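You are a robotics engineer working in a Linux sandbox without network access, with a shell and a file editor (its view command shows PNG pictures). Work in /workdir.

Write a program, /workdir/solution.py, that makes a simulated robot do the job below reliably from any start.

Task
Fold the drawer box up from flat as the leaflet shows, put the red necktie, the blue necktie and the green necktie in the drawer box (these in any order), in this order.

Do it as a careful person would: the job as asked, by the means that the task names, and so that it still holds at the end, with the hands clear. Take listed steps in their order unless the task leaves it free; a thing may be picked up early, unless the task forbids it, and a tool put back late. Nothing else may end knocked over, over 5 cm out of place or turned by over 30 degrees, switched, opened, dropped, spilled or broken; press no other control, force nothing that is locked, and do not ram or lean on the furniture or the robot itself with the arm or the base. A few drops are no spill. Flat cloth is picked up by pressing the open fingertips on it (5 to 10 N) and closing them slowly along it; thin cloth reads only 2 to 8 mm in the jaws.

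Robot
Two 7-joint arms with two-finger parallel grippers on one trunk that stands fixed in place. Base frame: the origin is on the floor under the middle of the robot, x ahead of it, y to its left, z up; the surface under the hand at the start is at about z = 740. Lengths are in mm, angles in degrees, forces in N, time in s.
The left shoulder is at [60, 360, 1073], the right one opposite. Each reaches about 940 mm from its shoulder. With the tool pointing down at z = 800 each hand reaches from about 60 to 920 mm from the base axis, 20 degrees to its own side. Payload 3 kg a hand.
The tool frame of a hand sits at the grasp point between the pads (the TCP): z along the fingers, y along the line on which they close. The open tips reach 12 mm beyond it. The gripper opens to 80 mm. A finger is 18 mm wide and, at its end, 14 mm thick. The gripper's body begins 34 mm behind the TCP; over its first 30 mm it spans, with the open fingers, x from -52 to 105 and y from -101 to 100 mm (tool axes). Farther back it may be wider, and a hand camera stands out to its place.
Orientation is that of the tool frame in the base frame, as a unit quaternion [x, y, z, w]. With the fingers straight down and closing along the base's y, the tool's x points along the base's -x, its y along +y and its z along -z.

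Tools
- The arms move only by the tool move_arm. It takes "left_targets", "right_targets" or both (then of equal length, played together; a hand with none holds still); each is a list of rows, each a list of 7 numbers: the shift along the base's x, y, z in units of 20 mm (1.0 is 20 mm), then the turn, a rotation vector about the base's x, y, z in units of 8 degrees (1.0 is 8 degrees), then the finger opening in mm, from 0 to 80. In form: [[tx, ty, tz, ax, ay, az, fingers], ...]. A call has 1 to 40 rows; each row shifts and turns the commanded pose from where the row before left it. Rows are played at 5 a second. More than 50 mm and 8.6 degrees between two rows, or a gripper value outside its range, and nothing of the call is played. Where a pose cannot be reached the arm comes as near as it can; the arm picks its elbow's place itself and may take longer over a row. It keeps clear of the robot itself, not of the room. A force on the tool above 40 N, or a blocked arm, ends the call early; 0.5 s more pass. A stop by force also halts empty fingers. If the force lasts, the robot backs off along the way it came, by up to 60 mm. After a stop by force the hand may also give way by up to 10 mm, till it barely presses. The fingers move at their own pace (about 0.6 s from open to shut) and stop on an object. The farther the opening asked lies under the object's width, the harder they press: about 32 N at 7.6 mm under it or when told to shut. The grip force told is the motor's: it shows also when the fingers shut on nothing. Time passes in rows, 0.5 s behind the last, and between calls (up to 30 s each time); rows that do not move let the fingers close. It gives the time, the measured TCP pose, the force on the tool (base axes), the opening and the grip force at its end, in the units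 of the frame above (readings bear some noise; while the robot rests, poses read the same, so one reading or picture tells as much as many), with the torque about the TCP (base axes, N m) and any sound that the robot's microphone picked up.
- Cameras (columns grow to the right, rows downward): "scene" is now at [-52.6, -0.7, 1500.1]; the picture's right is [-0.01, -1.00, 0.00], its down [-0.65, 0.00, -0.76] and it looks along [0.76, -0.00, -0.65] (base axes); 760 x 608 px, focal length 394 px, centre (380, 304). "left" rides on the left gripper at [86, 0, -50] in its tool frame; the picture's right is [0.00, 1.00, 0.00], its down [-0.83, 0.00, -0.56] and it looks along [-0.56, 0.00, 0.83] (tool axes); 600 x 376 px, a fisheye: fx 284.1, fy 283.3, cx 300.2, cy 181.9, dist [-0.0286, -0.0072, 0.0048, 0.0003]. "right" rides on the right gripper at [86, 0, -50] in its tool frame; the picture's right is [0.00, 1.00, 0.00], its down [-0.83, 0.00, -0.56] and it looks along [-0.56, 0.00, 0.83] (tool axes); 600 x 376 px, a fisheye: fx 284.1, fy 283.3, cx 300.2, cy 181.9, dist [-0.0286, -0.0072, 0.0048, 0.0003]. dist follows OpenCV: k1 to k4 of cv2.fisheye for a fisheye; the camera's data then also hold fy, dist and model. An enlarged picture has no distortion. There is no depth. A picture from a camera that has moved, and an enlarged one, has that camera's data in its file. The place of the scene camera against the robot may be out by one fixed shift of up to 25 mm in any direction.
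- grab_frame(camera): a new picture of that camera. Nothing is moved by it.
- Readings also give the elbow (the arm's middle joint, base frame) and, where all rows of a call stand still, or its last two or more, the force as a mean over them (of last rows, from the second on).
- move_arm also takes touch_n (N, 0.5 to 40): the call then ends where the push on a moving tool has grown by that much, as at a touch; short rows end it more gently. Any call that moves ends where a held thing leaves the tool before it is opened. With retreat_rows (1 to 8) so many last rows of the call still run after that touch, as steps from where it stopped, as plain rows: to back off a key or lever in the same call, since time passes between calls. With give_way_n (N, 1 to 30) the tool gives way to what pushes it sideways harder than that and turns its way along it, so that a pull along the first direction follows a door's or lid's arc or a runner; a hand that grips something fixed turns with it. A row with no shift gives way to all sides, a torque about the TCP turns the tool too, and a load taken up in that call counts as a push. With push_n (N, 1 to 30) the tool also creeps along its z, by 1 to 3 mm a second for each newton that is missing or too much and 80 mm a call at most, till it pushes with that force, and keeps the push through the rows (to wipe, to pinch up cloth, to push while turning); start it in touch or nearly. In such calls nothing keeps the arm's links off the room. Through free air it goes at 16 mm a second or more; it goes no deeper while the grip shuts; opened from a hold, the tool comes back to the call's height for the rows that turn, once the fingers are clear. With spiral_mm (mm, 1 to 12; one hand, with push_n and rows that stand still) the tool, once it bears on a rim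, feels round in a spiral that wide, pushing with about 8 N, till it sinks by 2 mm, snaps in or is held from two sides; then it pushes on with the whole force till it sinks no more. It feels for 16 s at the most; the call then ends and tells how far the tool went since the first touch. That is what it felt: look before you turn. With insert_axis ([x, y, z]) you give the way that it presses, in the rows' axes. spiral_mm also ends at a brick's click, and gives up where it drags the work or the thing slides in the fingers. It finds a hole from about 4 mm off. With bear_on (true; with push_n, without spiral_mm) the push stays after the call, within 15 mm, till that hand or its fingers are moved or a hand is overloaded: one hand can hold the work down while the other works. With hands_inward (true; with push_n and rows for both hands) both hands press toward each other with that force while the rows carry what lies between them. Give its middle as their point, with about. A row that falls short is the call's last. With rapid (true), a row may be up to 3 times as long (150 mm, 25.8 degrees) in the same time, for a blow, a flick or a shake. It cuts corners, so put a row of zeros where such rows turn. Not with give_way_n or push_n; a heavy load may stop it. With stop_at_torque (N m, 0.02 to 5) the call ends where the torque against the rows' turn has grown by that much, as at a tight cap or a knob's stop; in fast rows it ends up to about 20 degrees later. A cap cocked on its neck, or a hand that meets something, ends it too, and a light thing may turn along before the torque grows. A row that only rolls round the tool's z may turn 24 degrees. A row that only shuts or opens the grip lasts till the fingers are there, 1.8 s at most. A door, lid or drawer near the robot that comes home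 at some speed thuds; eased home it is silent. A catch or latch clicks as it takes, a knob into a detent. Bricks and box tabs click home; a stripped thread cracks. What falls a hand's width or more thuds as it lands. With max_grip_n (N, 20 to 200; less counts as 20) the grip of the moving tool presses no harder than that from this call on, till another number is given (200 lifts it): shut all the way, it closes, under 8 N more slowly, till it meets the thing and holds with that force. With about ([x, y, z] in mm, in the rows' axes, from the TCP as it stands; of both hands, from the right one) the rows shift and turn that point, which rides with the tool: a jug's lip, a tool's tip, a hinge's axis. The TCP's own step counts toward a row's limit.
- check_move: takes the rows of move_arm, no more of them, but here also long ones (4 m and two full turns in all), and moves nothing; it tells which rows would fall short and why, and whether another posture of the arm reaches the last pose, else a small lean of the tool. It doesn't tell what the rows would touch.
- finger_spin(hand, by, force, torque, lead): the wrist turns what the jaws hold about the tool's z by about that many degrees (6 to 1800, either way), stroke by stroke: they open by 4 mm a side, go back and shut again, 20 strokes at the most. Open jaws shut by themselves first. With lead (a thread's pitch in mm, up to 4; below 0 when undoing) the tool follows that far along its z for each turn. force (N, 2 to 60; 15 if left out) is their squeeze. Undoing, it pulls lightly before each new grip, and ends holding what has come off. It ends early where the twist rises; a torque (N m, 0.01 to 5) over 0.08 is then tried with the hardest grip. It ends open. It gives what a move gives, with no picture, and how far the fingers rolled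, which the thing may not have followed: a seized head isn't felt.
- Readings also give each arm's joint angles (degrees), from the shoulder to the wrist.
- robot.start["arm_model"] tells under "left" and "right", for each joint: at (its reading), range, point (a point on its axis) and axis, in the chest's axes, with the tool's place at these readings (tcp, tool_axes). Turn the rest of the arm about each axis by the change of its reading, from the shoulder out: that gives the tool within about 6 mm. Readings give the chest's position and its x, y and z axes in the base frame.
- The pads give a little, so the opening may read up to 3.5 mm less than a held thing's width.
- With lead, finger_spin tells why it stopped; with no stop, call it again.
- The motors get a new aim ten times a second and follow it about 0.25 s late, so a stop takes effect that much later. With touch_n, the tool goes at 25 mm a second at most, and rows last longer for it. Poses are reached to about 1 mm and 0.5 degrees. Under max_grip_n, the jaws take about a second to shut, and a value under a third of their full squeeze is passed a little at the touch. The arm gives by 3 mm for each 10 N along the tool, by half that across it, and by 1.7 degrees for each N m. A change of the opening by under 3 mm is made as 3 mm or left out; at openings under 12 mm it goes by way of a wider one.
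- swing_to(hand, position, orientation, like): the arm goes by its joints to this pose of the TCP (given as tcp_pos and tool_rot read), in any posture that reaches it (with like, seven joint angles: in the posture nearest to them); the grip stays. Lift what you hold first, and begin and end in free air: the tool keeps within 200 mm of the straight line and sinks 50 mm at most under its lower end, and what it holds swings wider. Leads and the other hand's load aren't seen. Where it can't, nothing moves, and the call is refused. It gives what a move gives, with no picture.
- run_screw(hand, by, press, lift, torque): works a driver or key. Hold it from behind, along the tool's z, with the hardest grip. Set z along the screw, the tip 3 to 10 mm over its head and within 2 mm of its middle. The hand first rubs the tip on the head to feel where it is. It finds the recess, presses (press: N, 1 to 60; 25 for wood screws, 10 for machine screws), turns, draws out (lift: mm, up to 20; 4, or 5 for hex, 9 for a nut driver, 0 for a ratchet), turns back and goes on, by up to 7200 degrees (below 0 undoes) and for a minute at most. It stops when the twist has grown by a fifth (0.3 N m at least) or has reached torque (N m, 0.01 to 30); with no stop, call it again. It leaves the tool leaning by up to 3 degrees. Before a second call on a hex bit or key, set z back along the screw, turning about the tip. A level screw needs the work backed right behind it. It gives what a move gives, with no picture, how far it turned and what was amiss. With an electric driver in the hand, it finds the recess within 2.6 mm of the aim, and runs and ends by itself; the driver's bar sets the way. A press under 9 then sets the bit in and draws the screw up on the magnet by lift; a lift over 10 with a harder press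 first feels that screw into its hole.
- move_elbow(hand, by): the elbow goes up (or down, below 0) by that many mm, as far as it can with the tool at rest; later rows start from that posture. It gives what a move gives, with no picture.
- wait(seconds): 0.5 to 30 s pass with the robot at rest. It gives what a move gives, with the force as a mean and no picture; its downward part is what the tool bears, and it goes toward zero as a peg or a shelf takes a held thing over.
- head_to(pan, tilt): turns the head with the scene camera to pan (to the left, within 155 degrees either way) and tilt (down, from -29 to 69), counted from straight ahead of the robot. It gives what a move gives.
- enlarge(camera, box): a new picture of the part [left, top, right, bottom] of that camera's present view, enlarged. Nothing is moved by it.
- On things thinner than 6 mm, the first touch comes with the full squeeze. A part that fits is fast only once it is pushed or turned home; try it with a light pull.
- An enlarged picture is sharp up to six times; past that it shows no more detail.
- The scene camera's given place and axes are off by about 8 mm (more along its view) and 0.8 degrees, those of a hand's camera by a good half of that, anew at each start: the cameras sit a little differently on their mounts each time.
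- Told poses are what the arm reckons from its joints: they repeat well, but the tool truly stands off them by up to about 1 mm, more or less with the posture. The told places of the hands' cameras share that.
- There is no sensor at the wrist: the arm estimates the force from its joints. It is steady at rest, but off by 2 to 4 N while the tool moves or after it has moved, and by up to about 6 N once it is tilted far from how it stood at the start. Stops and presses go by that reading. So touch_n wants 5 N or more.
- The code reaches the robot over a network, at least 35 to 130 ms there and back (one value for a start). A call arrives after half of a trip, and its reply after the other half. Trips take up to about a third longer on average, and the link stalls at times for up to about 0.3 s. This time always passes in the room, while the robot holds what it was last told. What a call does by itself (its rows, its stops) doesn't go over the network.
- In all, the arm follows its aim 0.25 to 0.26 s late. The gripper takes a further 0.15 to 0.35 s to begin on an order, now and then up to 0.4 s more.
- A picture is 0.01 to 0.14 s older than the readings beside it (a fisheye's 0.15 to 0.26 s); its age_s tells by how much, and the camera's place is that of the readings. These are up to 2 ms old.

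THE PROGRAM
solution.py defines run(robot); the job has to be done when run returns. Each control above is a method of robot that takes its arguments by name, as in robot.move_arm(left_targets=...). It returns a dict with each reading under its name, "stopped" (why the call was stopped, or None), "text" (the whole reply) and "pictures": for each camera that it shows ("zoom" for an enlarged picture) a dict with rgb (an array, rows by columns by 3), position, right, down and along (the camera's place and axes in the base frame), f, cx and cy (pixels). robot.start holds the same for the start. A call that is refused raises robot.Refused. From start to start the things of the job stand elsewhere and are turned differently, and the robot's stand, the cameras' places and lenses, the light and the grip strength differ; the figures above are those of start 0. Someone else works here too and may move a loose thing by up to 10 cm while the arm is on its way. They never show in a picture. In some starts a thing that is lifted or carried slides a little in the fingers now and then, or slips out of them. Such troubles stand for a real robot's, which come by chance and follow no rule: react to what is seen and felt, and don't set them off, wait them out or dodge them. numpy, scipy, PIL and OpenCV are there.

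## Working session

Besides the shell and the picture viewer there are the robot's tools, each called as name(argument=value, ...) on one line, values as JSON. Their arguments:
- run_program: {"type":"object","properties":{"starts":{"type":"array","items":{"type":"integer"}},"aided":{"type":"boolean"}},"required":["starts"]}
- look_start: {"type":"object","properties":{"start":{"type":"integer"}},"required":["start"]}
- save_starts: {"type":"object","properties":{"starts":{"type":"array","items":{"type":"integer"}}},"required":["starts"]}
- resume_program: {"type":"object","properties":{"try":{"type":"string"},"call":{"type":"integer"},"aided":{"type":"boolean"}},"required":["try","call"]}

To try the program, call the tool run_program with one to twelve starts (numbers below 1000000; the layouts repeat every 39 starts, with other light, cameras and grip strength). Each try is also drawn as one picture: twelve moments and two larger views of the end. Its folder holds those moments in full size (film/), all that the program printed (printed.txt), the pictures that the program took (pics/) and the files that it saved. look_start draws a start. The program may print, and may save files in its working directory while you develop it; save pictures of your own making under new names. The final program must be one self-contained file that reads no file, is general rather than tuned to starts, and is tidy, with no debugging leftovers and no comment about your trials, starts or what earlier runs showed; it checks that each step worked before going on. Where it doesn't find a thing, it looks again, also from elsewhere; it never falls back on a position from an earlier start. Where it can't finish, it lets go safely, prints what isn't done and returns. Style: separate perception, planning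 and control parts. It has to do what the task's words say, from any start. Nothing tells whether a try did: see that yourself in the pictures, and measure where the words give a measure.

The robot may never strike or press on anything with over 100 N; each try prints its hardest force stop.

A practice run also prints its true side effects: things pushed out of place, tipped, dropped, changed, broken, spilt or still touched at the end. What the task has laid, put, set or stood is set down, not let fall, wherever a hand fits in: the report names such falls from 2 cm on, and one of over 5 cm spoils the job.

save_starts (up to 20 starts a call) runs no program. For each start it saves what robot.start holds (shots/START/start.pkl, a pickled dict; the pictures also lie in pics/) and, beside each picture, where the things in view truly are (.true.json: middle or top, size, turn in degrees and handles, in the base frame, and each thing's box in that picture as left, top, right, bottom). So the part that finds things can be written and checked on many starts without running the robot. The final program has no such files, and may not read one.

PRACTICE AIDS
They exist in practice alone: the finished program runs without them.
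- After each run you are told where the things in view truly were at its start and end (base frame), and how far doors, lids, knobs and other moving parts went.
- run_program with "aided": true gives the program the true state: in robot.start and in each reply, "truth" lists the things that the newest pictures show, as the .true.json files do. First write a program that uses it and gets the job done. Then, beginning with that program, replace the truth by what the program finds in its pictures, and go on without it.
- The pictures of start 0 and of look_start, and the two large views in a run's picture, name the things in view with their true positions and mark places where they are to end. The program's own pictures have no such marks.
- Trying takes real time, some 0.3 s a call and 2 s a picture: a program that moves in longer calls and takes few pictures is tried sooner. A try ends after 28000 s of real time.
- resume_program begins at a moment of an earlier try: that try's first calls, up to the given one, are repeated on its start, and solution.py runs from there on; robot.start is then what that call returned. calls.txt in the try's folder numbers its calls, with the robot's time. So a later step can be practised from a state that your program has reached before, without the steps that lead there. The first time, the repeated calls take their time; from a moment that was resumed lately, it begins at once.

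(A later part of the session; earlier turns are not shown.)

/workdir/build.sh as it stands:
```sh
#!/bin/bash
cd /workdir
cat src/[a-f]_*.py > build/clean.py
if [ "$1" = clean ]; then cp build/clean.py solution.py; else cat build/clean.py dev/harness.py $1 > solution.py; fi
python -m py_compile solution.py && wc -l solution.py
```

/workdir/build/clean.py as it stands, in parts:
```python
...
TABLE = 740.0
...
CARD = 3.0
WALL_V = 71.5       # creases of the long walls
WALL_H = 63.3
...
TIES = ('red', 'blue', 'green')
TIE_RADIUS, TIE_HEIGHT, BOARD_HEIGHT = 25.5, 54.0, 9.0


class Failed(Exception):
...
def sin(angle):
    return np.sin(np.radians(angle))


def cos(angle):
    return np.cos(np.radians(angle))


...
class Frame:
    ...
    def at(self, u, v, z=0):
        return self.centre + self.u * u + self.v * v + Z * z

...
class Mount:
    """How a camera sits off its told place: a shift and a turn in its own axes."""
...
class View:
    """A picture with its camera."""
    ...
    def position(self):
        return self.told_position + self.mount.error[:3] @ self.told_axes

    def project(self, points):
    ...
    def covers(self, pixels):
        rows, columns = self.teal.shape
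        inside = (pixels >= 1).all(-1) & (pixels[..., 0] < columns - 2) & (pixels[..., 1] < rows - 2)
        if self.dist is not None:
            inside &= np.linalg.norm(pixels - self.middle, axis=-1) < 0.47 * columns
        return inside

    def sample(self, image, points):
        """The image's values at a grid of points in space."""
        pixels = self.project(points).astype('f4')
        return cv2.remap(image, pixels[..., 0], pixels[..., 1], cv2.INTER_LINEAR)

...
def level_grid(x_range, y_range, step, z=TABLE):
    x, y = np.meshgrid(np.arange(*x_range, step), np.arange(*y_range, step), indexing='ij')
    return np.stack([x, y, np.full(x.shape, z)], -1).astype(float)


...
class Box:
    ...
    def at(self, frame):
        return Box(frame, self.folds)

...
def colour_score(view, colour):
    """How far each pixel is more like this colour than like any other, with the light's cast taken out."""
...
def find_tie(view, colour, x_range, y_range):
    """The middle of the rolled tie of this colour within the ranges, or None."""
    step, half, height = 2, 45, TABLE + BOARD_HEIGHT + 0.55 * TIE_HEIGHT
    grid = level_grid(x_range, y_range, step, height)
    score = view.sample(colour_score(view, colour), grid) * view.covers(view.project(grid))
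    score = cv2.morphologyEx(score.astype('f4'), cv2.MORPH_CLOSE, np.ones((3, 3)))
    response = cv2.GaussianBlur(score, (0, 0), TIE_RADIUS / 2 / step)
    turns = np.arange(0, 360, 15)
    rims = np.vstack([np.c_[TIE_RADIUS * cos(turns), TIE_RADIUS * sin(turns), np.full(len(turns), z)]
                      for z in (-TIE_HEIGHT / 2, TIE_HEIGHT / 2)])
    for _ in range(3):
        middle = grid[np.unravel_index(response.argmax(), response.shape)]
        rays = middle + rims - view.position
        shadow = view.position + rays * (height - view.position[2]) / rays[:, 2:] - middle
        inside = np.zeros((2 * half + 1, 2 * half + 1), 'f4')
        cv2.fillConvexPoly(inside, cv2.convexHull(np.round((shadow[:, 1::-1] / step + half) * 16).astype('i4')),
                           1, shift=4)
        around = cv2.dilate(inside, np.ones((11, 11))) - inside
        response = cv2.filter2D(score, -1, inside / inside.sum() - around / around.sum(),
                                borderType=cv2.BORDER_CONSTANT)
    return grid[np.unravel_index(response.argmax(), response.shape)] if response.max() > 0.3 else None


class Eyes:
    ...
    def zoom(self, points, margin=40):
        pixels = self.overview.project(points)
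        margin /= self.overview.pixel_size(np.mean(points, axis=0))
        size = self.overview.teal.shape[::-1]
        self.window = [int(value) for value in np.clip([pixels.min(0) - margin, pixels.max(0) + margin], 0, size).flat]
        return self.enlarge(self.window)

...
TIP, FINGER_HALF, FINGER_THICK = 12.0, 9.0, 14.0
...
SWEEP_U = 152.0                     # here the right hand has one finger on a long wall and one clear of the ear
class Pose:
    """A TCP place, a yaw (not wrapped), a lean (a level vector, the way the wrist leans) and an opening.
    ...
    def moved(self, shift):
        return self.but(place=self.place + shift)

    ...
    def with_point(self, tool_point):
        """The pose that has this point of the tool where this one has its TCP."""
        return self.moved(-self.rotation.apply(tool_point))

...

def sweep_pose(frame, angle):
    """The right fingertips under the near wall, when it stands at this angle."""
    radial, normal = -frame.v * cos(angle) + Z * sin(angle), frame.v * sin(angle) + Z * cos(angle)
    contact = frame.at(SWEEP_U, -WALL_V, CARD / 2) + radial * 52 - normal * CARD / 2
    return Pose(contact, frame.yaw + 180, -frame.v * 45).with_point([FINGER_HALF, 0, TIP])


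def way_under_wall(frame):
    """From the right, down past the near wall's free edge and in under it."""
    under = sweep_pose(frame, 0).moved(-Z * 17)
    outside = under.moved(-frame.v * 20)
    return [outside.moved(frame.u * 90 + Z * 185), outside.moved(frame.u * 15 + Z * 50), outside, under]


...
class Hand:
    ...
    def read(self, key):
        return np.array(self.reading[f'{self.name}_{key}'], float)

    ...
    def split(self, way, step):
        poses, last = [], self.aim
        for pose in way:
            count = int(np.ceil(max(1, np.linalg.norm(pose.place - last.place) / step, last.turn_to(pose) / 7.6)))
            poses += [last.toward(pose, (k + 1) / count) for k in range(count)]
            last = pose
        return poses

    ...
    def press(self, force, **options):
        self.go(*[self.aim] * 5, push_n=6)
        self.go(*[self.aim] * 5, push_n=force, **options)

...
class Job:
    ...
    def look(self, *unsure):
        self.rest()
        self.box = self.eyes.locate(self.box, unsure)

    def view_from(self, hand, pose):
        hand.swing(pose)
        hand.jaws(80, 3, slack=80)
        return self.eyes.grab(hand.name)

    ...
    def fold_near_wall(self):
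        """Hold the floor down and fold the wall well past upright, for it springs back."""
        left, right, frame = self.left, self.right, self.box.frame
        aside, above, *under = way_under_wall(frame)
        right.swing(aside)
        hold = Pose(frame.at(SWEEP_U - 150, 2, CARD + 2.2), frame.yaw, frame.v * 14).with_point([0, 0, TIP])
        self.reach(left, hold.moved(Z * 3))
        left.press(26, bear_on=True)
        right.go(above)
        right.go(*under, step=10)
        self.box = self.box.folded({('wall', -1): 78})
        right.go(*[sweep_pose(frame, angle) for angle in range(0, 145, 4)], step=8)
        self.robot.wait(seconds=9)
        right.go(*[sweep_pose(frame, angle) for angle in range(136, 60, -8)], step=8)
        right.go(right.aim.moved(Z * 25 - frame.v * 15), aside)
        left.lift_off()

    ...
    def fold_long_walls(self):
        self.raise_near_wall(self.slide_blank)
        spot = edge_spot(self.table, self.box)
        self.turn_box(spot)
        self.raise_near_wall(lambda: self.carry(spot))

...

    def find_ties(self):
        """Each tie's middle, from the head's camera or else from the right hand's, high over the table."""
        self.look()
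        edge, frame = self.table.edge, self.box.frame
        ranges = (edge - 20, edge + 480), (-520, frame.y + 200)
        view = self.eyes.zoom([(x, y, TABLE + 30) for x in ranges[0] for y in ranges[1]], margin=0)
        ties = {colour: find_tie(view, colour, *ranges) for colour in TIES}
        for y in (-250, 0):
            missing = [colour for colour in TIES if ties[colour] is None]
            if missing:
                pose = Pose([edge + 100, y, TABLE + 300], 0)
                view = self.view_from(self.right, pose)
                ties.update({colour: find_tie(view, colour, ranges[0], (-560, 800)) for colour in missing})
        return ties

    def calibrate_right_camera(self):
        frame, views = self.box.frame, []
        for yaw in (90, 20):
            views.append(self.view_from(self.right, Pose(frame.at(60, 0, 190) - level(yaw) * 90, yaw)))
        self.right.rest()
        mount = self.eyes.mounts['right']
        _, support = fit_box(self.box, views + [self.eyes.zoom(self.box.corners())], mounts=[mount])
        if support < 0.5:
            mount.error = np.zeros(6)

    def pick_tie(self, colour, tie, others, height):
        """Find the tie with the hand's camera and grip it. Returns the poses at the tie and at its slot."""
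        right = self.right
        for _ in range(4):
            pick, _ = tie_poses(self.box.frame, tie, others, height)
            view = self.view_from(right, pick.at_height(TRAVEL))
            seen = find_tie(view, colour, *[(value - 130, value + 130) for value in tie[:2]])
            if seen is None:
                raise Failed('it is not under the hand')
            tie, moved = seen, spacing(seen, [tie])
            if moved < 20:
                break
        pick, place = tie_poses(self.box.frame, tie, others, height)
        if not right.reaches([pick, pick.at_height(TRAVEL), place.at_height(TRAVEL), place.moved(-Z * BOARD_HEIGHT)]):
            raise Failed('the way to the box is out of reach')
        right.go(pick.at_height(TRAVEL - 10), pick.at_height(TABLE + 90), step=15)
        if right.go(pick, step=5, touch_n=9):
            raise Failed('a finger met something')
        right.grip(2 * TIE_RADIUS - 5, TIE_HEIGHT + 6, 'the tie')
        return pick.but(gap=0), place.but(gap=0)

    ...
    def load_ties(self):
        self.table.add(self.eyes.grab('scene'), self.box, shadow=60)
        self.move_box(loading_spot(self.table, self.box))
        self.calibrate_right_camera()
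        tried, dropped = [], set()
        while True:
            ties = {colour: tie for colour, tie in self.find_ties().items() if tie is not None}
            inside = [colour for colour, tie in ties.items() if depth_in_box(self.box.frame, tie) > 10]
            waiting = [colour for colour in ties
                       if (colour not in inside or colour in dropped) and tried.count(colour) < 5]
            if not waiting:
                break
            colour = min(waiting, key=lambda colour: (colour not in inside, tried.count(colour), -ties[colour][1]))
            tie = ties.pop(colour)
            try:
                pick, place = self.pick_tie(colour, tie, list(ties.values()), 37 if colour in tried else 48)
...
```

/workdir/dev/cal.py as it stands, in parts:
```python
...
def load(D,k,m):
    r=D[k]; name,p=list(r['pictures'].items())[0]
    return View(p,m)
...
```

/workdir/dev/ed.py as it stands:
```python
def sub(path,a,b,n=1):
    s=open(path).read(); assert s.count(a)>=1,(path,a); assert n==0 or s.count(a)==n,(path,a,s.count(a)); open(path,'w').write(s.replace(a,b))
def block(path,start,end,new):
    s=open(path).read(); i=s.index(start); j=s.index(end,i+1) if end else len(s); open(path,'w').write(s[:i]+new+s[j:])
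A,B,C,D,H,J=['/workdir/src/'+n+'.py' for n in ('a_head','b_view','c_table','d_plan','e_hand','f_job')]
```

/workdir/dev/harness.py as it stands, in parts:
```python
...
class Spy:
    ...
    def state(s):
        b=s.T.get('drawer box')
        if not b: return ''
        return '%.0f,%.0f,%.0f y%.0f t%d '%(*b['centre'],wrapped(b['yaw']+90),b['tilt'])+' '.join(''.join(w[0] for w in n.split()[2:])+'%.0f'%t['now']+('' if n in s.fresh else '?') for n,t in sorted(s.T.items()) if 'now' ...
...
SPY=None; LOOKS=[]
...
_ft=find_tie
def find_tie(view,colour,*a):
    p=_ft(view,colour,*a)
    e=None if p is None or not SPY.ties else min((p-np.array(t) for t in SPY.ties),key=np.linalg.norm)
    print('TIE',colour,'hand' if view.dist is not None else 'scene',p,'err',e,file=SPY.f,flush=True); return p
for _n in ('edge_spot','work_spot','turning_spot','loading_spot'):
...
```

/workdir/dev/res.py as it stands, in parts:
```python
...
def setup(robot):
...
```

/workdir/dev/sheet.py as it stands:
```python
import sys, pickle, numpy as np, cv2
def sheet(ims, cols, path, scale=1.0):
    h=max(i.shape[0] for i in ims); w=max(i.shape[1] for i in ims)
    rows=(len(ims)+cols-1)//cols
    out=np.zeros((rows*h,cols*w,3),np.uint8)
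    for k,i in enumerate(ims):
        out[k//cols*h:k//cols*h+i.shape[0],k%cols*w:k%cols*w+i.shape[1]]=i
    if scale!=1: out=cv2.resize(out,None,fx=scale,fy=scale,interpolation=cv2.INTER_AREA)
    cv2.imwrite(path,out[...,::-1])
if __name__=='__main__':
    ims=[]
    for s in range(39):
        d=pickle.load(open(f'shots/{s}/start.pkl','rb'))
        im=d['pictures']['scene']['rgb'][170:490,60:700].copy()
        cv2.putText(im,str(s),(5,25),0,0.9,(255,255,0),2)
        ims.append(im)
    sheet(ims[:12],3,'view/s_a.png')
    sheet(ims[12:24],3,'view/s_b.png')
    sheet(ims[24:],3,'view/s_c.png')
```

```bash
cd /workdir; grep -E "^TIE" runs/054_start36/log.txt | head -12; grep -E "^TIE" runs/054_start8/log.txt | head -5; grep -m1 "find_ties:1223" runs/054_start8/log.txt | cut -c1-60;  grep -m1 "find_ties:1223" runs/054_start36/log.txt | cut -c1-60; ls runs/054_start8/pics | tail -42 | head -24 | tr '\n' ' '; ls runs/054_start36/pics | wc -l
```

```text
TIE red scene [688.    2.  778.7] err [-3.   0.   2.7]
TIE blue scene [700.  -90.  778.7] err [-8.  -2.   2.7]
TIE green scene [932.  234.  778.7] err [241.  232.    2.7]
TIE red scene [688.    2.  778.7] err [-3.   0.   2.7]
TIE blue scene [700.  -90.  778.7] err [-8.  -2.   2.7]
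TIE green scene [932.  234.  778.7] err [241.  232.    2.7]
TIE red hand [686.    2.  778.7] err [-5.   0.   2.7]
TIE red scene [580.  248.  778.7] err [-10.   -1.    8.7]
TIE blue scene [702.  -92.  778.7] err [-6.  -4.   2.7]
TIE green scene [932.  234.  778.7] err [342.  -15.    8.7]
TIE blue hand [704.  -92.  778.7] err [-4.  -4.   2.7]
TIE red scene [582.  248.  778.7] err [-8.  -1.   8.7]
TIE red scene [ 752.  -268.   778.7] err [1.  1.  2.7]
TIE blue scene None err None
TIE green scene [928.  -18.  778.7] err [177.  251.    2.7]
TIE blue hand [ 660.  -278.   778.7] err [1.  1.  2.7]
TIE red scene [ 752.  -268.   778.7] err [1.  1.  2.7]
#293 [657] enlarge:464<zoom:461<find_ties:1223 | 592,149,741
#376 [825] enlarge:464<zoom:461<find_ties:1223 | 592,199,741
352_right.json 352_right.png 355_right.json 355_right.png 367_zoom.json 367_zoom.png 368_zoom.json 368_zoom.png 371_right.json 371_right.png 374_right.json 374_right.png 386_zoom.json 386_zoom.png 387_zoom.json 387_zoom.png 390_right.json 390_right.png 396_zoom.json 396_zoom.png 397_zoom.json 397_zoom.png 400_right.json 400_right.png 142
```

```bash
cd /workdir; ls runs/054_start8/pics | sed -n '55,100p' | grep png | tr '\n' ' '; echo; ls runs/054_start36/pics | sed -n '60,110p' | grep png| tr '\n' ' '; cat dev/mont.py
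```

```text
205_zoom.png 224_zoom.png 226_zoom.png 258_zoom.png 260_zoom.png 269_zoom.png 271_zoom.png 289_zoom.png 291_zoom.png 317_zoom.png 318_scene.png 320_zoom.png 328_zoom.png 331_right.png 334_right.png 336_zoom.png 337_zoom.png 338_zoom.png 342_right.png 348_zoom.png 349_zoom.png 352_right.png 355_right.png 
197_zoom.png 214_zoom.png 216_zoom.png 249_zoom.png 251_zoom.png 260_zoom.png 262_zoom.png 294_zoom.png 296_zoom.png 315_zoom.png 317_zoom.png 348_zoom.png 351_zoom.png 359_zoom.png 361_zoom.png 379_zoom.png 382_zoom.png 407_zoom.png 408_scene.png 410_zoom.png 418_zoom.png 421_right.png 424_right.png 426_zoom.png 427_zoom.png 428_zoom.png import sys,glob,cv2
sys.path.insert(0,'/workdir/dev')
from sheet import sheet
out,cols,scale=sys.argv[1],int(sys.argv[2]),float(sys.argv[3])
ims=[]
for f in sys.argv[4:]:
    im=cv2.imread(f)[...,::-1].copy()
    cv2.putText(im,f.split('/')[-1][:-4],(5,25),0,0.8,(255,255,0),2)
    ims.append(im)
sheet(ims,cols,out,scale)
```

```bash
cd /workdir; python dev/mont.py view/a.png 2 1.0 runs/054_start8/pics/{337_zoom,342_right}.png runs/054_start36/pics/{427_zoom,408_scene}.png
```

```text
(no output)
```

View /workdir/view/a.png

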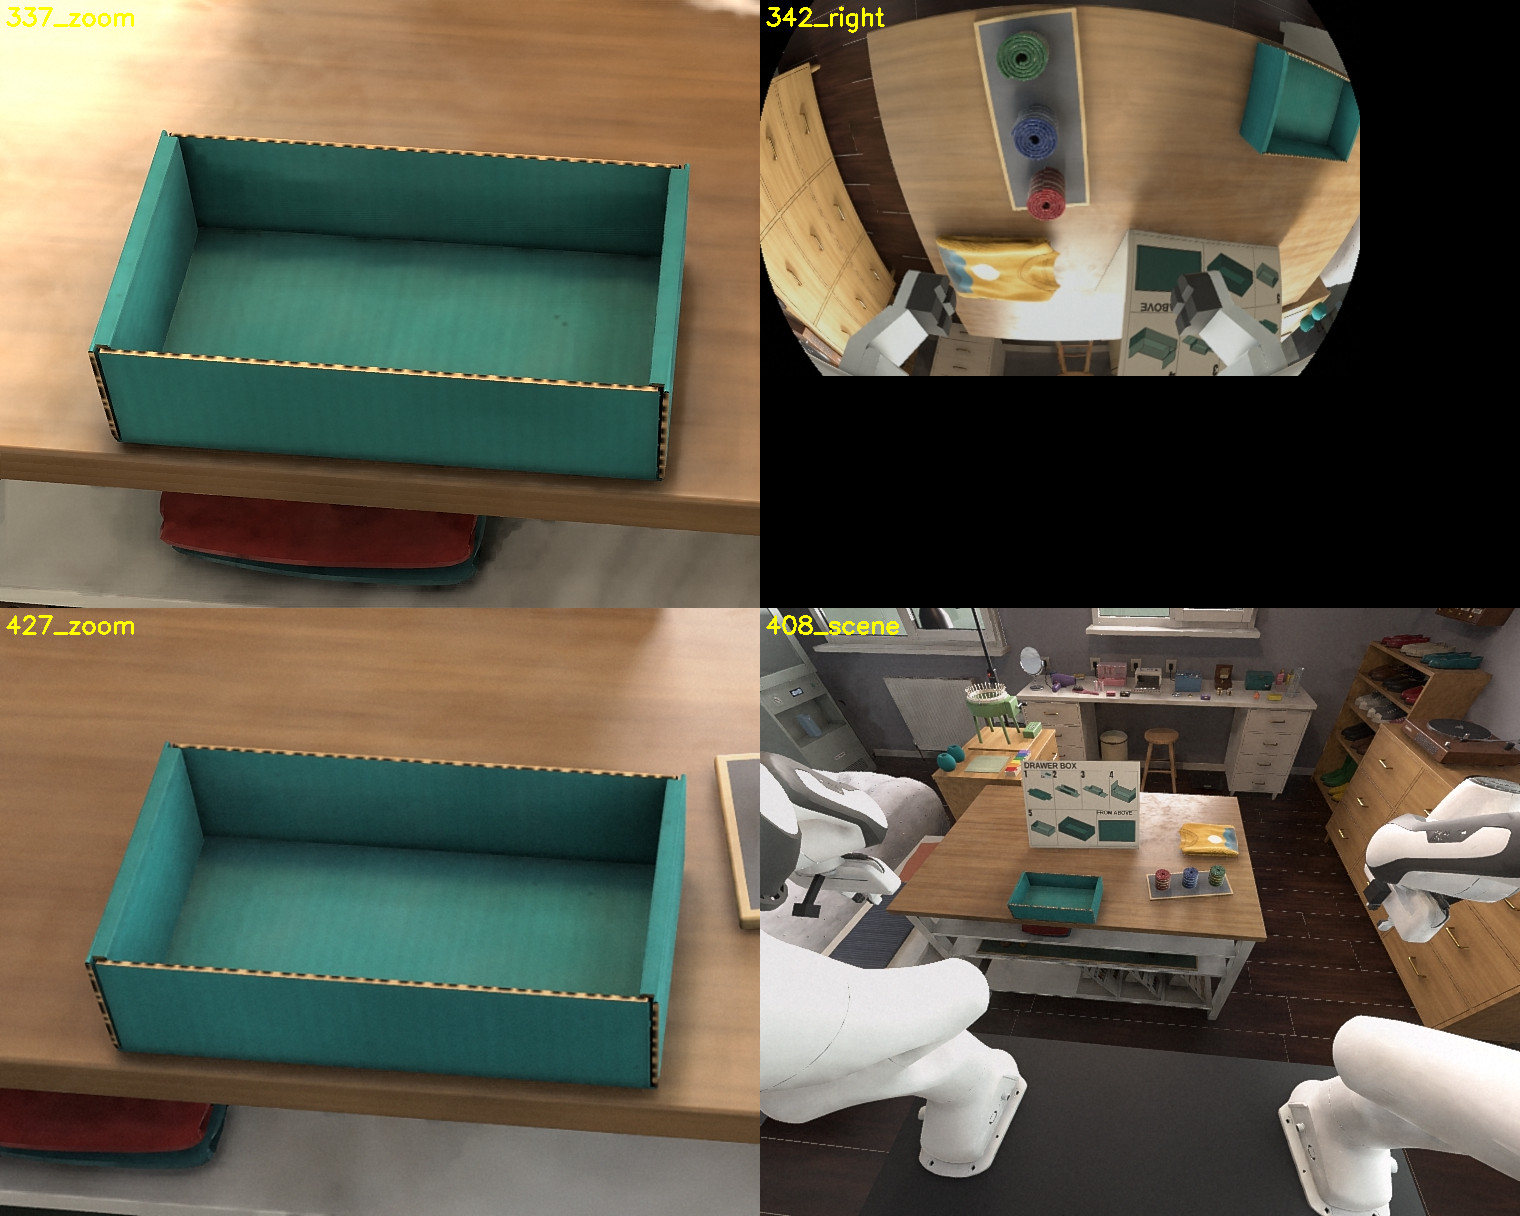

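```bash
cd /workdir; cat runs/054_start8/pics/338_zoom.json | head -c 600; echo; ls shots/8 shots/8/pics; python - <<'E'
import json,glob,pickle,numpy as np
for s in range(39):
    f=glob.glob(f'shots/{s}/pics/*scene.true.json')[0]
    T=json.load(open(f)); T=T if isinstance(T,list) else T.get('things',T)
    if s==0: print({t['name'] for t in T})
    ties=np.array([t['centre'] for t in T if t['name']=='necktie'])
    sh=[t['centre'] for t in T if 'yellow' in t['name']]; lf=[t.get('centre') for t in T if 'leaf' in t['name']]
    print(s,ties[:,0].min(),ties[:,0].max(),ties[:,1].min(),ties[:,1].max(),sh,lf)
E
```

```text
{"position": [-64.7, 8.6, 1482.9], "right": [0.0868, -0.9962, 0.0], "down": [-0.7636, -0.0665, -0.6423], "along": [0.6399, 0.0558, -0.7664], "f": 789.2, "cx": 260.0, "cy": 386.2, "age_s": 0.03}
shots/8:
pics
start.pkl

shots/8/pics:
000_left.json
000_left.png
000_left.true.json
000_right.json
000_right.png
000_right.true.json
000_scene.json
000_scene.png
000_scene.true.json
{'drawer box inside', 'necktie', 'drawer box', 'drawer box right front ear', 'drawer box left outer wall', 'drawer box left inner wall', 'drawer box right outer wall', 'drawer box left wall top', 'drawer box front wall', 'drawer box back wall', 'drawer box right inner wall', 'necktie board', 'drawer box left front ear', 'small yellow t-shirt'}
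0 544.0 713.0 -188.0 -116.0 [[906.0, -273.0, 751.0]] []
1 543.0 625.0 -284.0 -120.0 [] [[946.0, 235.0, 873.0]]
2 615.0 731.0 -216.0 -73.0 [[906.0, -223.0, 751.0]] []
3 534.0 718.0 -150.0 -140.0 [] []
4 653.0 753.0 -251.0 -97.0 [] []
5 635.0 735.0 -188.0 -34.0 [] []
6 488.0 670.0 -206.0 -182.0 [] []
7 546.0 549.0 -349.0 -165.0 [] []
8 568.0 751.0 -289.0 -269.0 [] []
9 563.0 747.0 -130.0 -119.0 [] []
10 548.0 602.0 -321.0 -145.0 [[806.0, -323.0, 751.0]] []
11 653.0 704.0 -235.0 -58.0 [] []
12 663.0 780.0 -190.0 -49.0 [[956.0, -173.0, 751.0]] []
13 480.0 661.0 -98.0 -65.0 [[856.0, -173.0, 751.0]] []
14 708.0 771.0 -400.0 -227.0 [] []
15 590.0 698.0 -253.0 -104.0 [] []
16 493.0 582.0 -170.0 -9.0 [] []
17 533.0 672.0 -244.0 -124.0 [] []
18 607.0 790.0 -172.0 -151.0 [] []
19 544.0 610.0 -306.0 -134.0 [] []
20 635.0 722.0 -327.0 -165.0 [] []
21 537.0 585.0 -331.0 -153.0 [] []
22 465.0 645.0 -256.0 -216.0 [] []
23 496.0 553.0 -322.0 -148.0 [] [[856.0, 241.0, 873.0]]
24 685.0 748.0 -182.0 -9.0 [] []
25 552.0 601.0 -193.0 -15.0 [[856.0, -173.0, 751.0]] []
26 546.0 723.0 -329.0 -279.0 [] []
27 508.0 692.0 -100.0 -100.0 [] []
28 540.0 630.0 -338.0 -178.0 [[856.0, -323.0, 751.0]] [[895.0, 257.0, 873.0]]
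29 597.0 724.0 -159.0 -26.0 [] []
30 566.0 712.0 -225.0 -112.0 [] []
31 560.0 679.0 -168.0 -28.0 [[856.0, -173.0, 751.0]] []
32 488.0 584.0 -253.0 -96.0 [[856.0, -273.0, 751.0]] []
33 464.0 622.0 -320.0 -226.0 [] []
34 655.0 665.0 -255.0 -71.0 [] []
35 494.0 642.0 -221.0 -111.0 [[856.0, -223.0, 751.0]] []
36 691.0 725.0 -179.0 2.0 [] []
37 446.0 628.0 -240.0 -219.0 [] [[876.0, 241.0, 873.0]]
38 611.0 795.0 -47.0 -43.0 [] []
```

```bash
cd /workdir; cat > dev/t5.py <<'E'
import sys,glob,json,re,pickle
exec(open('/workdir/build/clean.py').read())
def response(view,colour,xr,yr):
    step, half, height = 2, 45, TABLE + BOARD_HEIGHT + 0.55 * TIE_HEIGHT
    grid = level_grid(xr, yr, step, height)
    score = view.sample(colour_score(view, colour), grid) * view.covers(view.project(grid))
    score = cv2.morphologyEx(score.astype('f4'), cv2.MORPH_CLOSE, np.ones((3, 3)))
    turns = np.arange(0, 360, 15)
    rims = np.vstack([np.c_[TIE_RADIUS * cos(turns), TIE_RADIUS * sin(turns), np.full(len(turns), z)] for z in (-TIE_HEIGHT / 2, TIE_HEIGHT / 2)])
    middle=np.array([650,-100,height])
    rays = middle + rims - view.position
    shadow = view.position + rays * (height - view.position[2]) / rays[:, 2:] - middle
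    inside = np.zeros((2 * half + 1, 2 * half + 1), 'f4')
    cv2.fillConvexPoly(inside, cv2.convexHull(np.round((shadow[:, 1::-1] / step + half) * 16).astype('i4')),1, shift=4)
    around = cv2.dilate(inside, np.ones((11, 11))) - inside
    return grid,cv2.filter2D(score, -1, inside / inside.sum() - around / around.sum(),borderType=cv2.BORDER_CONSTANT)
for d in sorted(glob.glob('runs/0[45][049]_start*')):
    try: L=open(d+'/log.txt').read(); snap=pickle.load(open(d+'/looks.pkl','rb'))['snap']
    except: continue
    if 'find_ties' not in L: continue
    edge=snap['setup']['edge']; s=int(d.split('start')[1])
    T=json.load(open(f'shots/{s}/pics/000_scene.true.json')); T=T if isinstance(T,list) else T['things']
    ties=np.array([t['centre'] for t in T if t['name']=='necktie'])
    fs=sorted(glob.glob(d+'/pics/*.json'),key=lambda f:int(f.split('/')[-1].split('_')[0]))
    f=next(f for f in fs if 'zoom' in f and json.load(open(f))['f']<1000 and int(f.split('/')[-1].split('_')[0])>200)
    pic=json.load(open(f)); pic['rgb']=cv2.imread(f[:-4]+'png')[...,::-1]
    m=Mount(1,1,1); m.error=snap['setup']['errors']['scene']; v=View(pic,m)
    out=f'{d[5:]} e{edge:.0f} tiemax+{ties[:,0].max()-edge:.0f} '
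    for c in TIES:
        g,r=response(v,c,(edge-20,edge+480),(-520,450))
        near=np.min([np.linalg.norm(g[...,:2]-t[:2],axis=-1) for t in ties],0)
        i=np.unravel_index(np.where(near>60,r,-1).argmax(),r.shape)
        r2=np.where((near>60)&(g[...,0]<edge+350),r,-1); j=np.unravel_index(r2.argmax(),r.shape)
        out+=f'| {c[0]} {r[near<20].max():.2f} f{r[i]:.2f}@{g[i][0]-edge:.0f},{g[i][1]:.0f} near{r2[j]:.2f} '
    print(out)
E
python dev/t5.py
```

```text
049_start10 e360 tiemax+242 | r 0.53 f0.13@246,-338 near0.13 | b 0.65 f0.11@156,-222 near0.11 | g 0.56 f0.16@416,352 near0.10 
049_start12 e508 tiemax+272 | r 0.66 f0.24@332,-200 near0.24 | b 0.73 f0.17@152,-118 near0.17 | g 0.81 f0.17@94,-44 near0.17 
049_start23 e358 tiemax+195 | r 0.52 f0.09@254,-160 near0.09 | b 0.77 f0.17@108,-224 near0.17 | g 0.59 f0.12@194,-344 near0.12 
049_start29 e458 tiemax+266 | r 0.66 f0.20@198,-172 near0.20 | b 0.37 f0.13@262,-104 near0.13 | g 0.57 f0.46@436,288 near0.23 
049_start37 e358 tiemax+270 | r 0.59 f0.18@330,-230 near0.18 | b 0.68 f0.00@182,-26 near0.00 | g 0.59 f0.23@438,374 near0.06 
050_start21 e358 tiemax+227 | r 0.53 f0.07@102,-134 near0.07 | b 0.68 f0.16@144,-230 near0.16 | g 0.60 f0.12@168,-320 near0.12 
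050_start25 e408 tiemax+193 | r 0.57 f0.09@254,-18 near0.09 | b 0.56 f0.09@108,-98 near0.09 | g 0.60 f0.39@432,292 near0.12 
050_start29 e458 tiemax+266 | r 0.65 f0.19@198,-172 near0.19 | b 0.47 f0.17@262,-104 near0.17 | g 0.70 f0.34@434,286 near0.21 
050_start31 e410 tiemax+269 | r 0.54 f0.15@210,-180 near0.15 | b 0.47 f0.14@270,-104 near0.14 | g 0.60 f0.27@440,314 near0.17 
050_start35 e408 tiemax+234 | r 0.58 f0.10@144,-238 near0.10 | b 0.79 f0.16@100,-158 near0.16 | g 0.74 f0.15@174,-106 near0.15 
050_start38 e508 tiemax+287 | r 0.60 f0.09@28,-44 near0.09 | b 0.78 f0.02@424,-234 near0.00 | g 0.72 f0.19@348,-48 near0.19 
054_start13 e408 tiemax+253 | r 0.54 f0.06@-6,-90 near0.06 | b 0.81 f0.06@424,-246 near0.00 | g 0.76 f0.13@314,-70 near0.13 
054_start16 e360 tiemax+222 | r 0.55 f0.16@280,-186 near0.16 | b 0.58 f0.08@236,-106 near0.08 | g 0.58 f0.20@412,382 near0.05 
054_start22 e358 tiemax+287 | r 0.55 f0.10@322,-508 near0.10 | b 0.72 f0.03@424,-438 near0.02 | g 0.71 f0.15@346,-228 near0.15 
054_start24 e508 tiemax+240 | r 0.65 f0.24@298,-198 near0.24 | b 0.59 f0.16@268,-104 near0.16 | g 0.72 f0.31@412,422 near0.15 
054_start26 e458 tiemax+265 | r 0.55 f0.13@142,-356 near0.13 | b 0.79 f0.08@232,-330 near0.08 | g 0.71 f0.22@324,-294 near0.22 
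054_start32 e408 tiemax+176 | r 0.60 f0.11@236,-106 near0.11 | b 0.73 f0.15@68,-168 near0.15 | g 0.66 f0.12@20,-242 near0.12 
054_start36 e506 tiemax+219 | r 0.53 f0.13@246,-2 near0.13 | b 0.33 f0.09@142,-86 near0.09 | g 0.65 f0.47@416,306 near0.22 
054_start5 e510 tiemax+225 | r 0.60 f0.13@186,-40 near0.13 | b 0.76 f0.18@234,-122 near0.18 | g 0.78 f0.22@284,-200 near0.22 
054_start8 e506 tiemax+245 | r 0.65 f0.24@304,-282 near0.24 | b 0.04 f0.00@88,-234 near0.00 | g 0.49 f0.58@434,54 near0.32 
054_start9 e508 tiemax+239 | r 0.63 f0.18@298,-130 near0.18 | b 0.84 f0.02@422,-342 near0.00 | g 0.74 f0.16@-4,-118 near0.16 
```

```bash
cd /workdir; python - <<'E'
import re
src=open('dev/t5.py').read()
src=src.replace("ties=np.array([t['centre'] for t in T if t['name']=='necktie'])","P=open(d+'/printed.txt').read(); ties=np.array(eval(P[P.rindex('[[')::]))")
src=src.replace("for f in fs if","for f in fs[::-1] if").replace("middle=np.array([650,-100,height])","middle=np.array([xr[0]+110,190,height])").replace("edge+480","edge+375")
exec(src)
E
```

```text
049_start10 e360 tiemax+155 | r 0.51 f0.03@212,130 near0.03 | b 0.71 f0.01@212,198 near0.01 | g 0.84 f0.15@98,224 near0.15 
049_start12 e508 tiemax+85 | r 0.47 f0.07@144,124 near0.07 | b 0.73 f0.13@26,162 near0.13 | g 0.78 f0.15@26,226 near0.15 
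049_start23 e358 tiemax+156 | r 0.51 f0.02@320,-476 near0.02 | b 0.86 f0.12@100,156 near0.12 | g 0.75 f0.11@96,98 near0.11 
049_start29 e458 tiemax+85 | r 0.48 f0.06@140,290 near0.06 | b 0.49 f0.04@144,226 near0.04 | g 0.66 f0.19@32,304 near0.19 
049_start37 e358 tiemax+156 | r 0.51 f0.01@212,260 near0.01 | b 0.69 f0.02@84,110 near0.02 | g 0.79 f0.14@100,154 near0.14 
050_start21 e358 tiemax+138 | r 0.50 f0.01@194,268 near0.01 | b 0.82 f0.11@78,166 near0.11 | g 0.78 f0.14@78,96 near0.14 
050_start25 e408 tiemax+85 | r 0.48 f0.02@142,296 near0.02 | b 0.65 f0.05@28,194 near0.05 | g 0.68 f0.13@28,234 near0.13 
050_start29 e458 tiemax+86 | r 0.50 f0.05@144,122 near0.05 | b 0.54 f0.06@144,186 near0.06 | g 0.81 f0.16@28,220 near0.16 
050_start31 e410 tiemax+89 | r 0.49 f0.04@146,176 near0.04 | b 0.56 f0.04@146,240 near0.04 | g 0.78 f0.16@34,262 near0.16 
050_start35 e408 tiemax+86 | r 0.48 f0.09@126,-384 near0.09 | b 0.78 f0.11@28,176 near0.11 | g 0.75 f0.10@30,240 near0.10 
050_start38 e508 tiemax+85 | r 0.46 f0.06@144,102 near0.06 | b 0.77 f0.13@26,144 near0.13 | g 0.76 f0.15@26,204 near0.15 
054_start13 e408 tiemax+87 | r 0.49 f0.01@144,164 near0.01 | b 0.82 f0.12@28,198 near0.12 | g 0.76 f0.15@32,254 near0.15 
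054_start16 e360 tiemax+84 | r 0.51 f0.04@146,-332 near0.04 | b 0.70 f0.04@32,216 near0.04 | g 0.74 f0.17@30,282 near0.17 
054_start22 e358 tiemax+140 | r 0.50 f0.08@332,-508 near0.08 | b 0.78 f0.08@82,168 near0.08 | g 0.80 f0.16@84,228 near0.16 
054_start24 e508 tiemax+84 | r 0.46 f0.07@142,132 near0.07 | b 0.60 f0.06@142,202 near0.06 | g 0.79 f0.14@26,228 near0.14 
054_start26 e458 tiemax+88 | r 0.47 f0.05@148,128 near0.05 | b 0.81 f0.13@30,166 near0.13 | g 0.78 f0.14@30,230 near0.14 
054_start32 e408 tiemax+85 | r 0.49 f0.02@142,298 near0.02 | b 0.80 f0.12@28,198 near0.12 | g 0.77 f0.16@28,132 near0.16 
054_start36 e506 tiemax+219 | r 0.47 f0.06@96,-362 near0.06 | b 0.45 f0.11@26,172 near0.11 | g 0.46 f0.19@52,86 near0.19 
054_start5 e510 tiemax+85 | r 0.50 f0.04@142,274 near0.04 | b 0.74 f0.13@26,172 near0.13 | g 0.78 f0.14@28,104 near0.14 
054_start8 e506 tiemax+84 | r 0.48 f0.06@142,216 near0.06 | b 0.15 f0.10@26,122 near0.10 | g 0.39 f0.27@40,240 near0.27 
054_start9 e508 tiemax+85 | r 0.51 f0.06@144,214 near0.06 | b 0.76 f0.14@26,120 near0.14 | g 0.72 f0.15@24,64 near0.15 
```

```bash
cd /workdir; python - <<'E'
exec(open('dev/ed.py').read())
block(D,"def sweep_pose(","def way_under_wall(",'''def sweep_pose(frame, angle):
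    """The right finger under the near wall, when it stands at this angle.

    The finger creeps toward the crease on its way up, so that its friction does not lift the floor.
    """
    radial, normal = -frame.v * cos(angle) + Z * sin(angle), frame.v * sin(angle) + Z * cos(angle)
    free_edge = frame.at(SWEEP_U, -WALL_V, CARD / 2) + radial * WALL_H - normal * CARD / 2
    slope, overlap = max(angle, 45), np.interp(angle, [0, 45, 70], [10, 14, 16])
    tip = free_edge + (frame.v * cos(slope) - Z * sin(slope)) * overlap
    return Pose(tip, frame.yaw + 180, -frame.v * 45).with_point([FINGER_HALF, 0, TIP])


''')
sub(D,"under = sweep_pose(frame, 0).moved(-Z * 17)","under = sweep_pose(frame, 0).moved(-Z * 10)")
sub(D,"outside = under.moved(-frame.v * 20)","outside = under.moved(-frame.v * 17)")
sub(J,"left.press(26, bear_on=True)","left.press(25, bear_on=True)")
sub(C,'''    """The middle of the rolled tie of this colour within the ranges, or None."""''','''    """How well the view shows a rolled tie of this colour within the ranges (0 to 1), and its middle."""''')
sub(C,"    return grid[np.unravel_index(response.argmax(), response.shape)] if response.max() > 0.3 else None","    return response.max(), grid[np.unravel_index(response.argmax(), response.shape)]")
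block(J,"    def find_ties(","    def calibrate_right_camera(",'''    def find_ties(self):
        """Each tie's middle, from the head's camera or else from the right hand's, high over the table."""
        self.look()
        edge, frame = self.table.edge, self.box.frame
        ranges = (edge - 20, edge + TIE_DEPTH), (-540, frame.y + 220)
        view = self.eyes.zoom([(x, y, TABLE + 30) for x in ranges[0] for y in ranges[1]], margin=0)
        finds = {colour: find_tie(view, colour, *ranges) for colour in TIES}
        for y in (-250, -50, frame.y - 50):
            unsure = [colour for colour in TIES if finds[colour][0] < 0.42]
            if unsure:
                view = self.view_from(self.right, Pose([edge + 100, y, TABLE + 300], 0))
                for colour in unsure:
                    finds[colour] = max(finds[colour], find_tie(view, colour, *ranges), key=lambda find: find[0])
        return {colour: tie for colour, (match, tie) in finds.items() if match > 0.25}

''')
sub(J,'''            seen = find_tie(view, colour, *[(value - 130, value + 130) for value in tie[:2]])
            if seen is None:
''','''            match, seen = find_tie(view, colour, (tie[0] - 130, min(tie[0] + 130, self.table.edge + TIE_DEPTH)),
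                                   (tie[1] - 130, tie[1] + 130))
            if match < 0.28:
''')
sub(J,"            ties = {colour: tie for colour, tie in self.find_ties().items() if tie is not None}\n","            ties = self.find_ties()\n")
sub(A,"TIE_RADIUS, TIE_HEIGHT, BOARD_HEIGHT = 25.5, 54.0, 9.0\n","TIE_RADIUS, TIE_HEIGHT, BOARD_HEIGHT = 25.5, 54.0, 9.0\nTIE_DEPTH = 375.0   # ties are sought this far in from the table's edge, short of the leaflet's green drawings\n")
sub('dev/harness.py','''    p=_ft(view,colour,*a)
    e=None if p is None or not SPY.ties''','''    m,p=_ft(view,colour,*a)
    e=None if m<.25 or not SPY.ties''')
sub('dev/harness.py',"'scene',p,'err',e,file=SPY.f,flush=True); return p","'scene',p,'err',e,'m%.2f'%m,file=SPY.f,flush=True); return m,p")
E
cat > dev/x3.py <<'E'
def run(robot):
    job=setup(robot); print(SPY.state())
    job.fold_long_walls(); print(SPY.state())
    robot.head_to(pan=140,tilt=0)
E
grep -n "^LOOK1 " runs/054_start{36,13}/log.txt | cut -c1-80; dev/res.py 054_start36 38 dev/x3.py
```

```text
runs/054_start36/log.txt:45:LOOK1 #38 [63] 601.4,325.9 y0.0  sup1.00 err -1.6,0.
runs/054_start13/log.txt:45:LOOK1 #38 [61] 503.5,357.3 y0.4  sup1.00 err -0.5,0.
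1434 solution.py
box of call 38 (601.4431093594504, 325.9001142416361, 0.019177422773982215)
```

resume_program(try="054_start36", call=38, aided=true)

```text
start 36: the program ran to its end; ended at 191 s after 50 calls; force stops 0; side effects: none; picture: runs/055_start36/film.png
truly, at the start (base frame, mm): drawer box middle [714.0, 327.0, 741.0], turned -81.0 degrees; necktie middle [691.0, 2.0, 776.0], turned -79.0 degrees; drawer box inside top [718.0, 327.0, 743.0], turned -81.0 degrees; necktie middle [708.0, -88.0, 776.0], turned -9.0 degrees; necktie middle [725.0, -179.0, 776.0], turned 61.0 degrees; necktie board middle [708.0, -88.0, 744.0], turned -169.0 degrees; drawer box front wall middle [612.0, 311.0, 741.0], turned to 0.0 degrees (shut 90.0, open 0.0); drawer box right front ear middle [637.0, 156.0, 741.0], turned to 0.0 degrees (shut 90.0, open 0.0); drawer box left front ear middle [590.0, 467.0, 741.0], turned to 0.0 degrees (shut 90.0, open 0.0); drawer box right outer wall middle [738.0, 168.0, 741.0], turned to 0.0 degrees (shut 90.0, open 0.0)
truly, at the end (base frame, mm): drawer box middle [603.0, 330.0, 741.0], turned 90.0 degrees; necktie middle [691.0, 2.0, 776.0], turned -79.0 degrees; drawer box inside top [599.0, 330.0, 743.0], turned 90.0 degrees; necktie middle [708.0, -88.0, 776.0], turned -9.0 degrees; necktie middle [725.0, -179.0, 776.0], turned 61.0 degrees; drawer box right back ear middle [525.0, 487.0, 771.0], turned to -1.0 degrees (shut 90.0, open 0.0); drawer box right inner wall middle [602.0, 559.0, 742.0], turned to -0.0 degrees (shut 90.0, open 0.0); drawer box right wall top middle [602.0, 525.0, 742.0], turned to 0.1 degrees (shut 90.0, open 0.0); drawer box right outer wall middle [602.0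, 490.0, 742.0], turned to 0.0 degrees (shut 90.0, open 0.0); drawer box back wall middle [526.0, 330.0, 773.0], turned to 79.5 degrees (shut 90.0, open 0.0); drawer box right front ear middle [679.0, 488.0, 771.0], turned to 0.0 degrees (shut 90.0, open 0.0)
truly, parts that move: drawer box front wall turns from 90 (shut) to 0 (open) degrees: 0 at the start, 0 to 134.7 on the way, 79.4 at the end; drawer box right front ear turns from 90 (shut) to 0 (open) degrees: 0 at the start, 0 to 0 on the way, 0 at the end; drawer box left front ear turns from 90 (shut) to 0 (open) degrees: 0 at the start, -0.9 to 0 on the way, -0.9 at the end; drawer box right outer wall turns from 90 (shut) to 0 (open) degrees: 0 at the start, 0 to 0 on the way, 0 at the end; drawer box left inner wall turns from 90 (shut) to 0 (open) degrees: 0 at the start, 0 to 0 on the way, 0 at the end; drawer box left wall top turns from 90 (shut) to 0 (open) degrees: 0 at the start, 0 to 0.1 on the way, 0.1 at the end; drawer box right wall top turns from 90 (shut) to 0 (open) degrees: 0 at the start, 0 to 0.1 on the way, 0.1 at the end; drawer box right inner wall turns from 90 (shut) to 0 (open) degrees: 0 at the start, 0 to 0 on the way, -0 at the end
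603,325,742 y0 t0 
603,330,741 y-180 t0 bw80 fw79?
```

```bash
cd /workdir; grep -E "fold_near_wall|LOOK" runs/055_start36/log.txt | grep -vE "swing|descend|enlarge" | cut -c1-190
```

```text
LOOK0 #3 [64] 601.4,325.9 y0.0  sup1.00 err -1.6,0.9,0.0 | 603,325,742 y0 t0 
#9 [76] press:876<fold_near_wall:1034 l [605.1 324.2 756.8] F[-3.4  1.6  5. ] g80.0 q3=0 oF2 | 603,325,741 y0 t0   
#10 [78] press:877<fold_near_wall:1034 l [605.  324.2 756.4] F[-8.8  3.  27.2] g80.0 q3=0 oF2 | 603,325,741 y0 t0   
#11 [80] fold_near_wall:1035 r [441.9 158.1 774.6] F[-0.6 -1.2  1.3] g80.0 q3=2 oF29 | 603,325,741 y0 t0   
#12 [82] fold_near_wall:1036 r [459.2 173.5 725.3] F[-0.6 -1.7  0.6] g80.0 q3=2 oF29 | 603,325,741 y0 t0   
#13 [91] fold_near_wall:1038 r [551.4 175.5 777.5] F[-5.7 -1.   9.2] g80.0 q3=2 oF26 | 605,325,741 y0 t0 fw135  
#14 [100] fold_near_wall:1039 | 605,325,741 y0 t0 fw135  
#15 [103] fold_near_wall:1040 r [493.1 173.9 786.3] F[ 0.  -0.7  1.1] g80.0 q3=2 oF26 | 605,325,741 y0 t0 fw80  
#16 [104] fold_near_wall:1041 r [442.1  83.5 910.3] F[ 0.1 -2.3  0.8] g80.0 q3=3 oF26 | 605,325,741 y0 t0 fw80  
#17 [106] shift:864<lift_off:888<fold_near_wall:1042 l [602.3 323.7 779.7] F[-2.   0.8  2.8] g80.0 q3=0 oF3 | 605,325,741 y0 t0 fw80  
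LOOK1 #21 [112] 603.2,325.9 y0.6 w-80 sup1.00 err -1.8,0.9,0.6 | 605,325,741 y0 t0 fw80
LOOK2 #31 [139] 600.5,330.9 y180.0 w-80 sup1.00 err -1.5,0.9,0.0 | 602,330,742 y-180 t0 fw80?
#37 [152] press:876<fold_near_wall:1034 l [604.9 329.  756.7] F[-4.2 -0.3  8.1] g79.8 q3=0 oF2 | 602,330,741 y-180 t0 fw80  
#38 [153] press:877<fold_near_wall:1034 l [604.8 329.  756.4] F[-8.6  0.8 26.7] g79.8 q3=0 oF2 | 602,330,741 y-180 t0 fw80  
#39 [156] fold_near_wall:1035 r [441.3 163.1 774.9] F[-0.7 -1.4  1.4] g80.0 q3=3 oF28 | 602,330,741 y-180 t0 fw80  
#40 [158] fold_near_wall:1036 r [457.9 178.8 725.9] F[-1.2 -1.5  1.4] g80.0 q3=2 oF28 | 602,330,741 y-180 t0 fw80  
#41 [166] fold_near_wall:1038 r [550.1 180.5 777.7] F[-5.1 -1.4  8.3] g80.0 q3=2 oF25 | 604,330,741 y-180 t0 bw135 fw80  
#42 [176] fold_near_wall:1039 | 604,330,741 y-180 t0 bw135 fw80  
#43 [178] fold_near_wall:1040 r [492.4 178.7 786. ] F[-0.2 -1.1  1.5] g80.0 q3=3 oF26 | 604,330,741 y-180 t0 bw80 fw80  
#44 [180] fold_near_wall:1041 r [440.9  88.4 909.5] F[ 0.1 -1.4 -0.2] g80.0 q3=4 oF25 | 604,330,741 y-180 t0 bw80 fw80  
#45 [181] shift:864<lift_off:888<fold_near_wall:1042 l [601.  328.9 779.3] F[-2.   0.7  1.3] g79.9 q3=1 oF2 | 603,330,741 y-180 t0 bw80 fw79  
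LOOK3 #49 [188] 601.9,330.9 y0.4 w-79 w+80 sup1.00 err -1.1,0.9,0.4 | 603,330,741 y-180 t0 bw80 fw79?
```

```bash
cd /workdir; ./build.sh
```

```text
1416 solution.py
```

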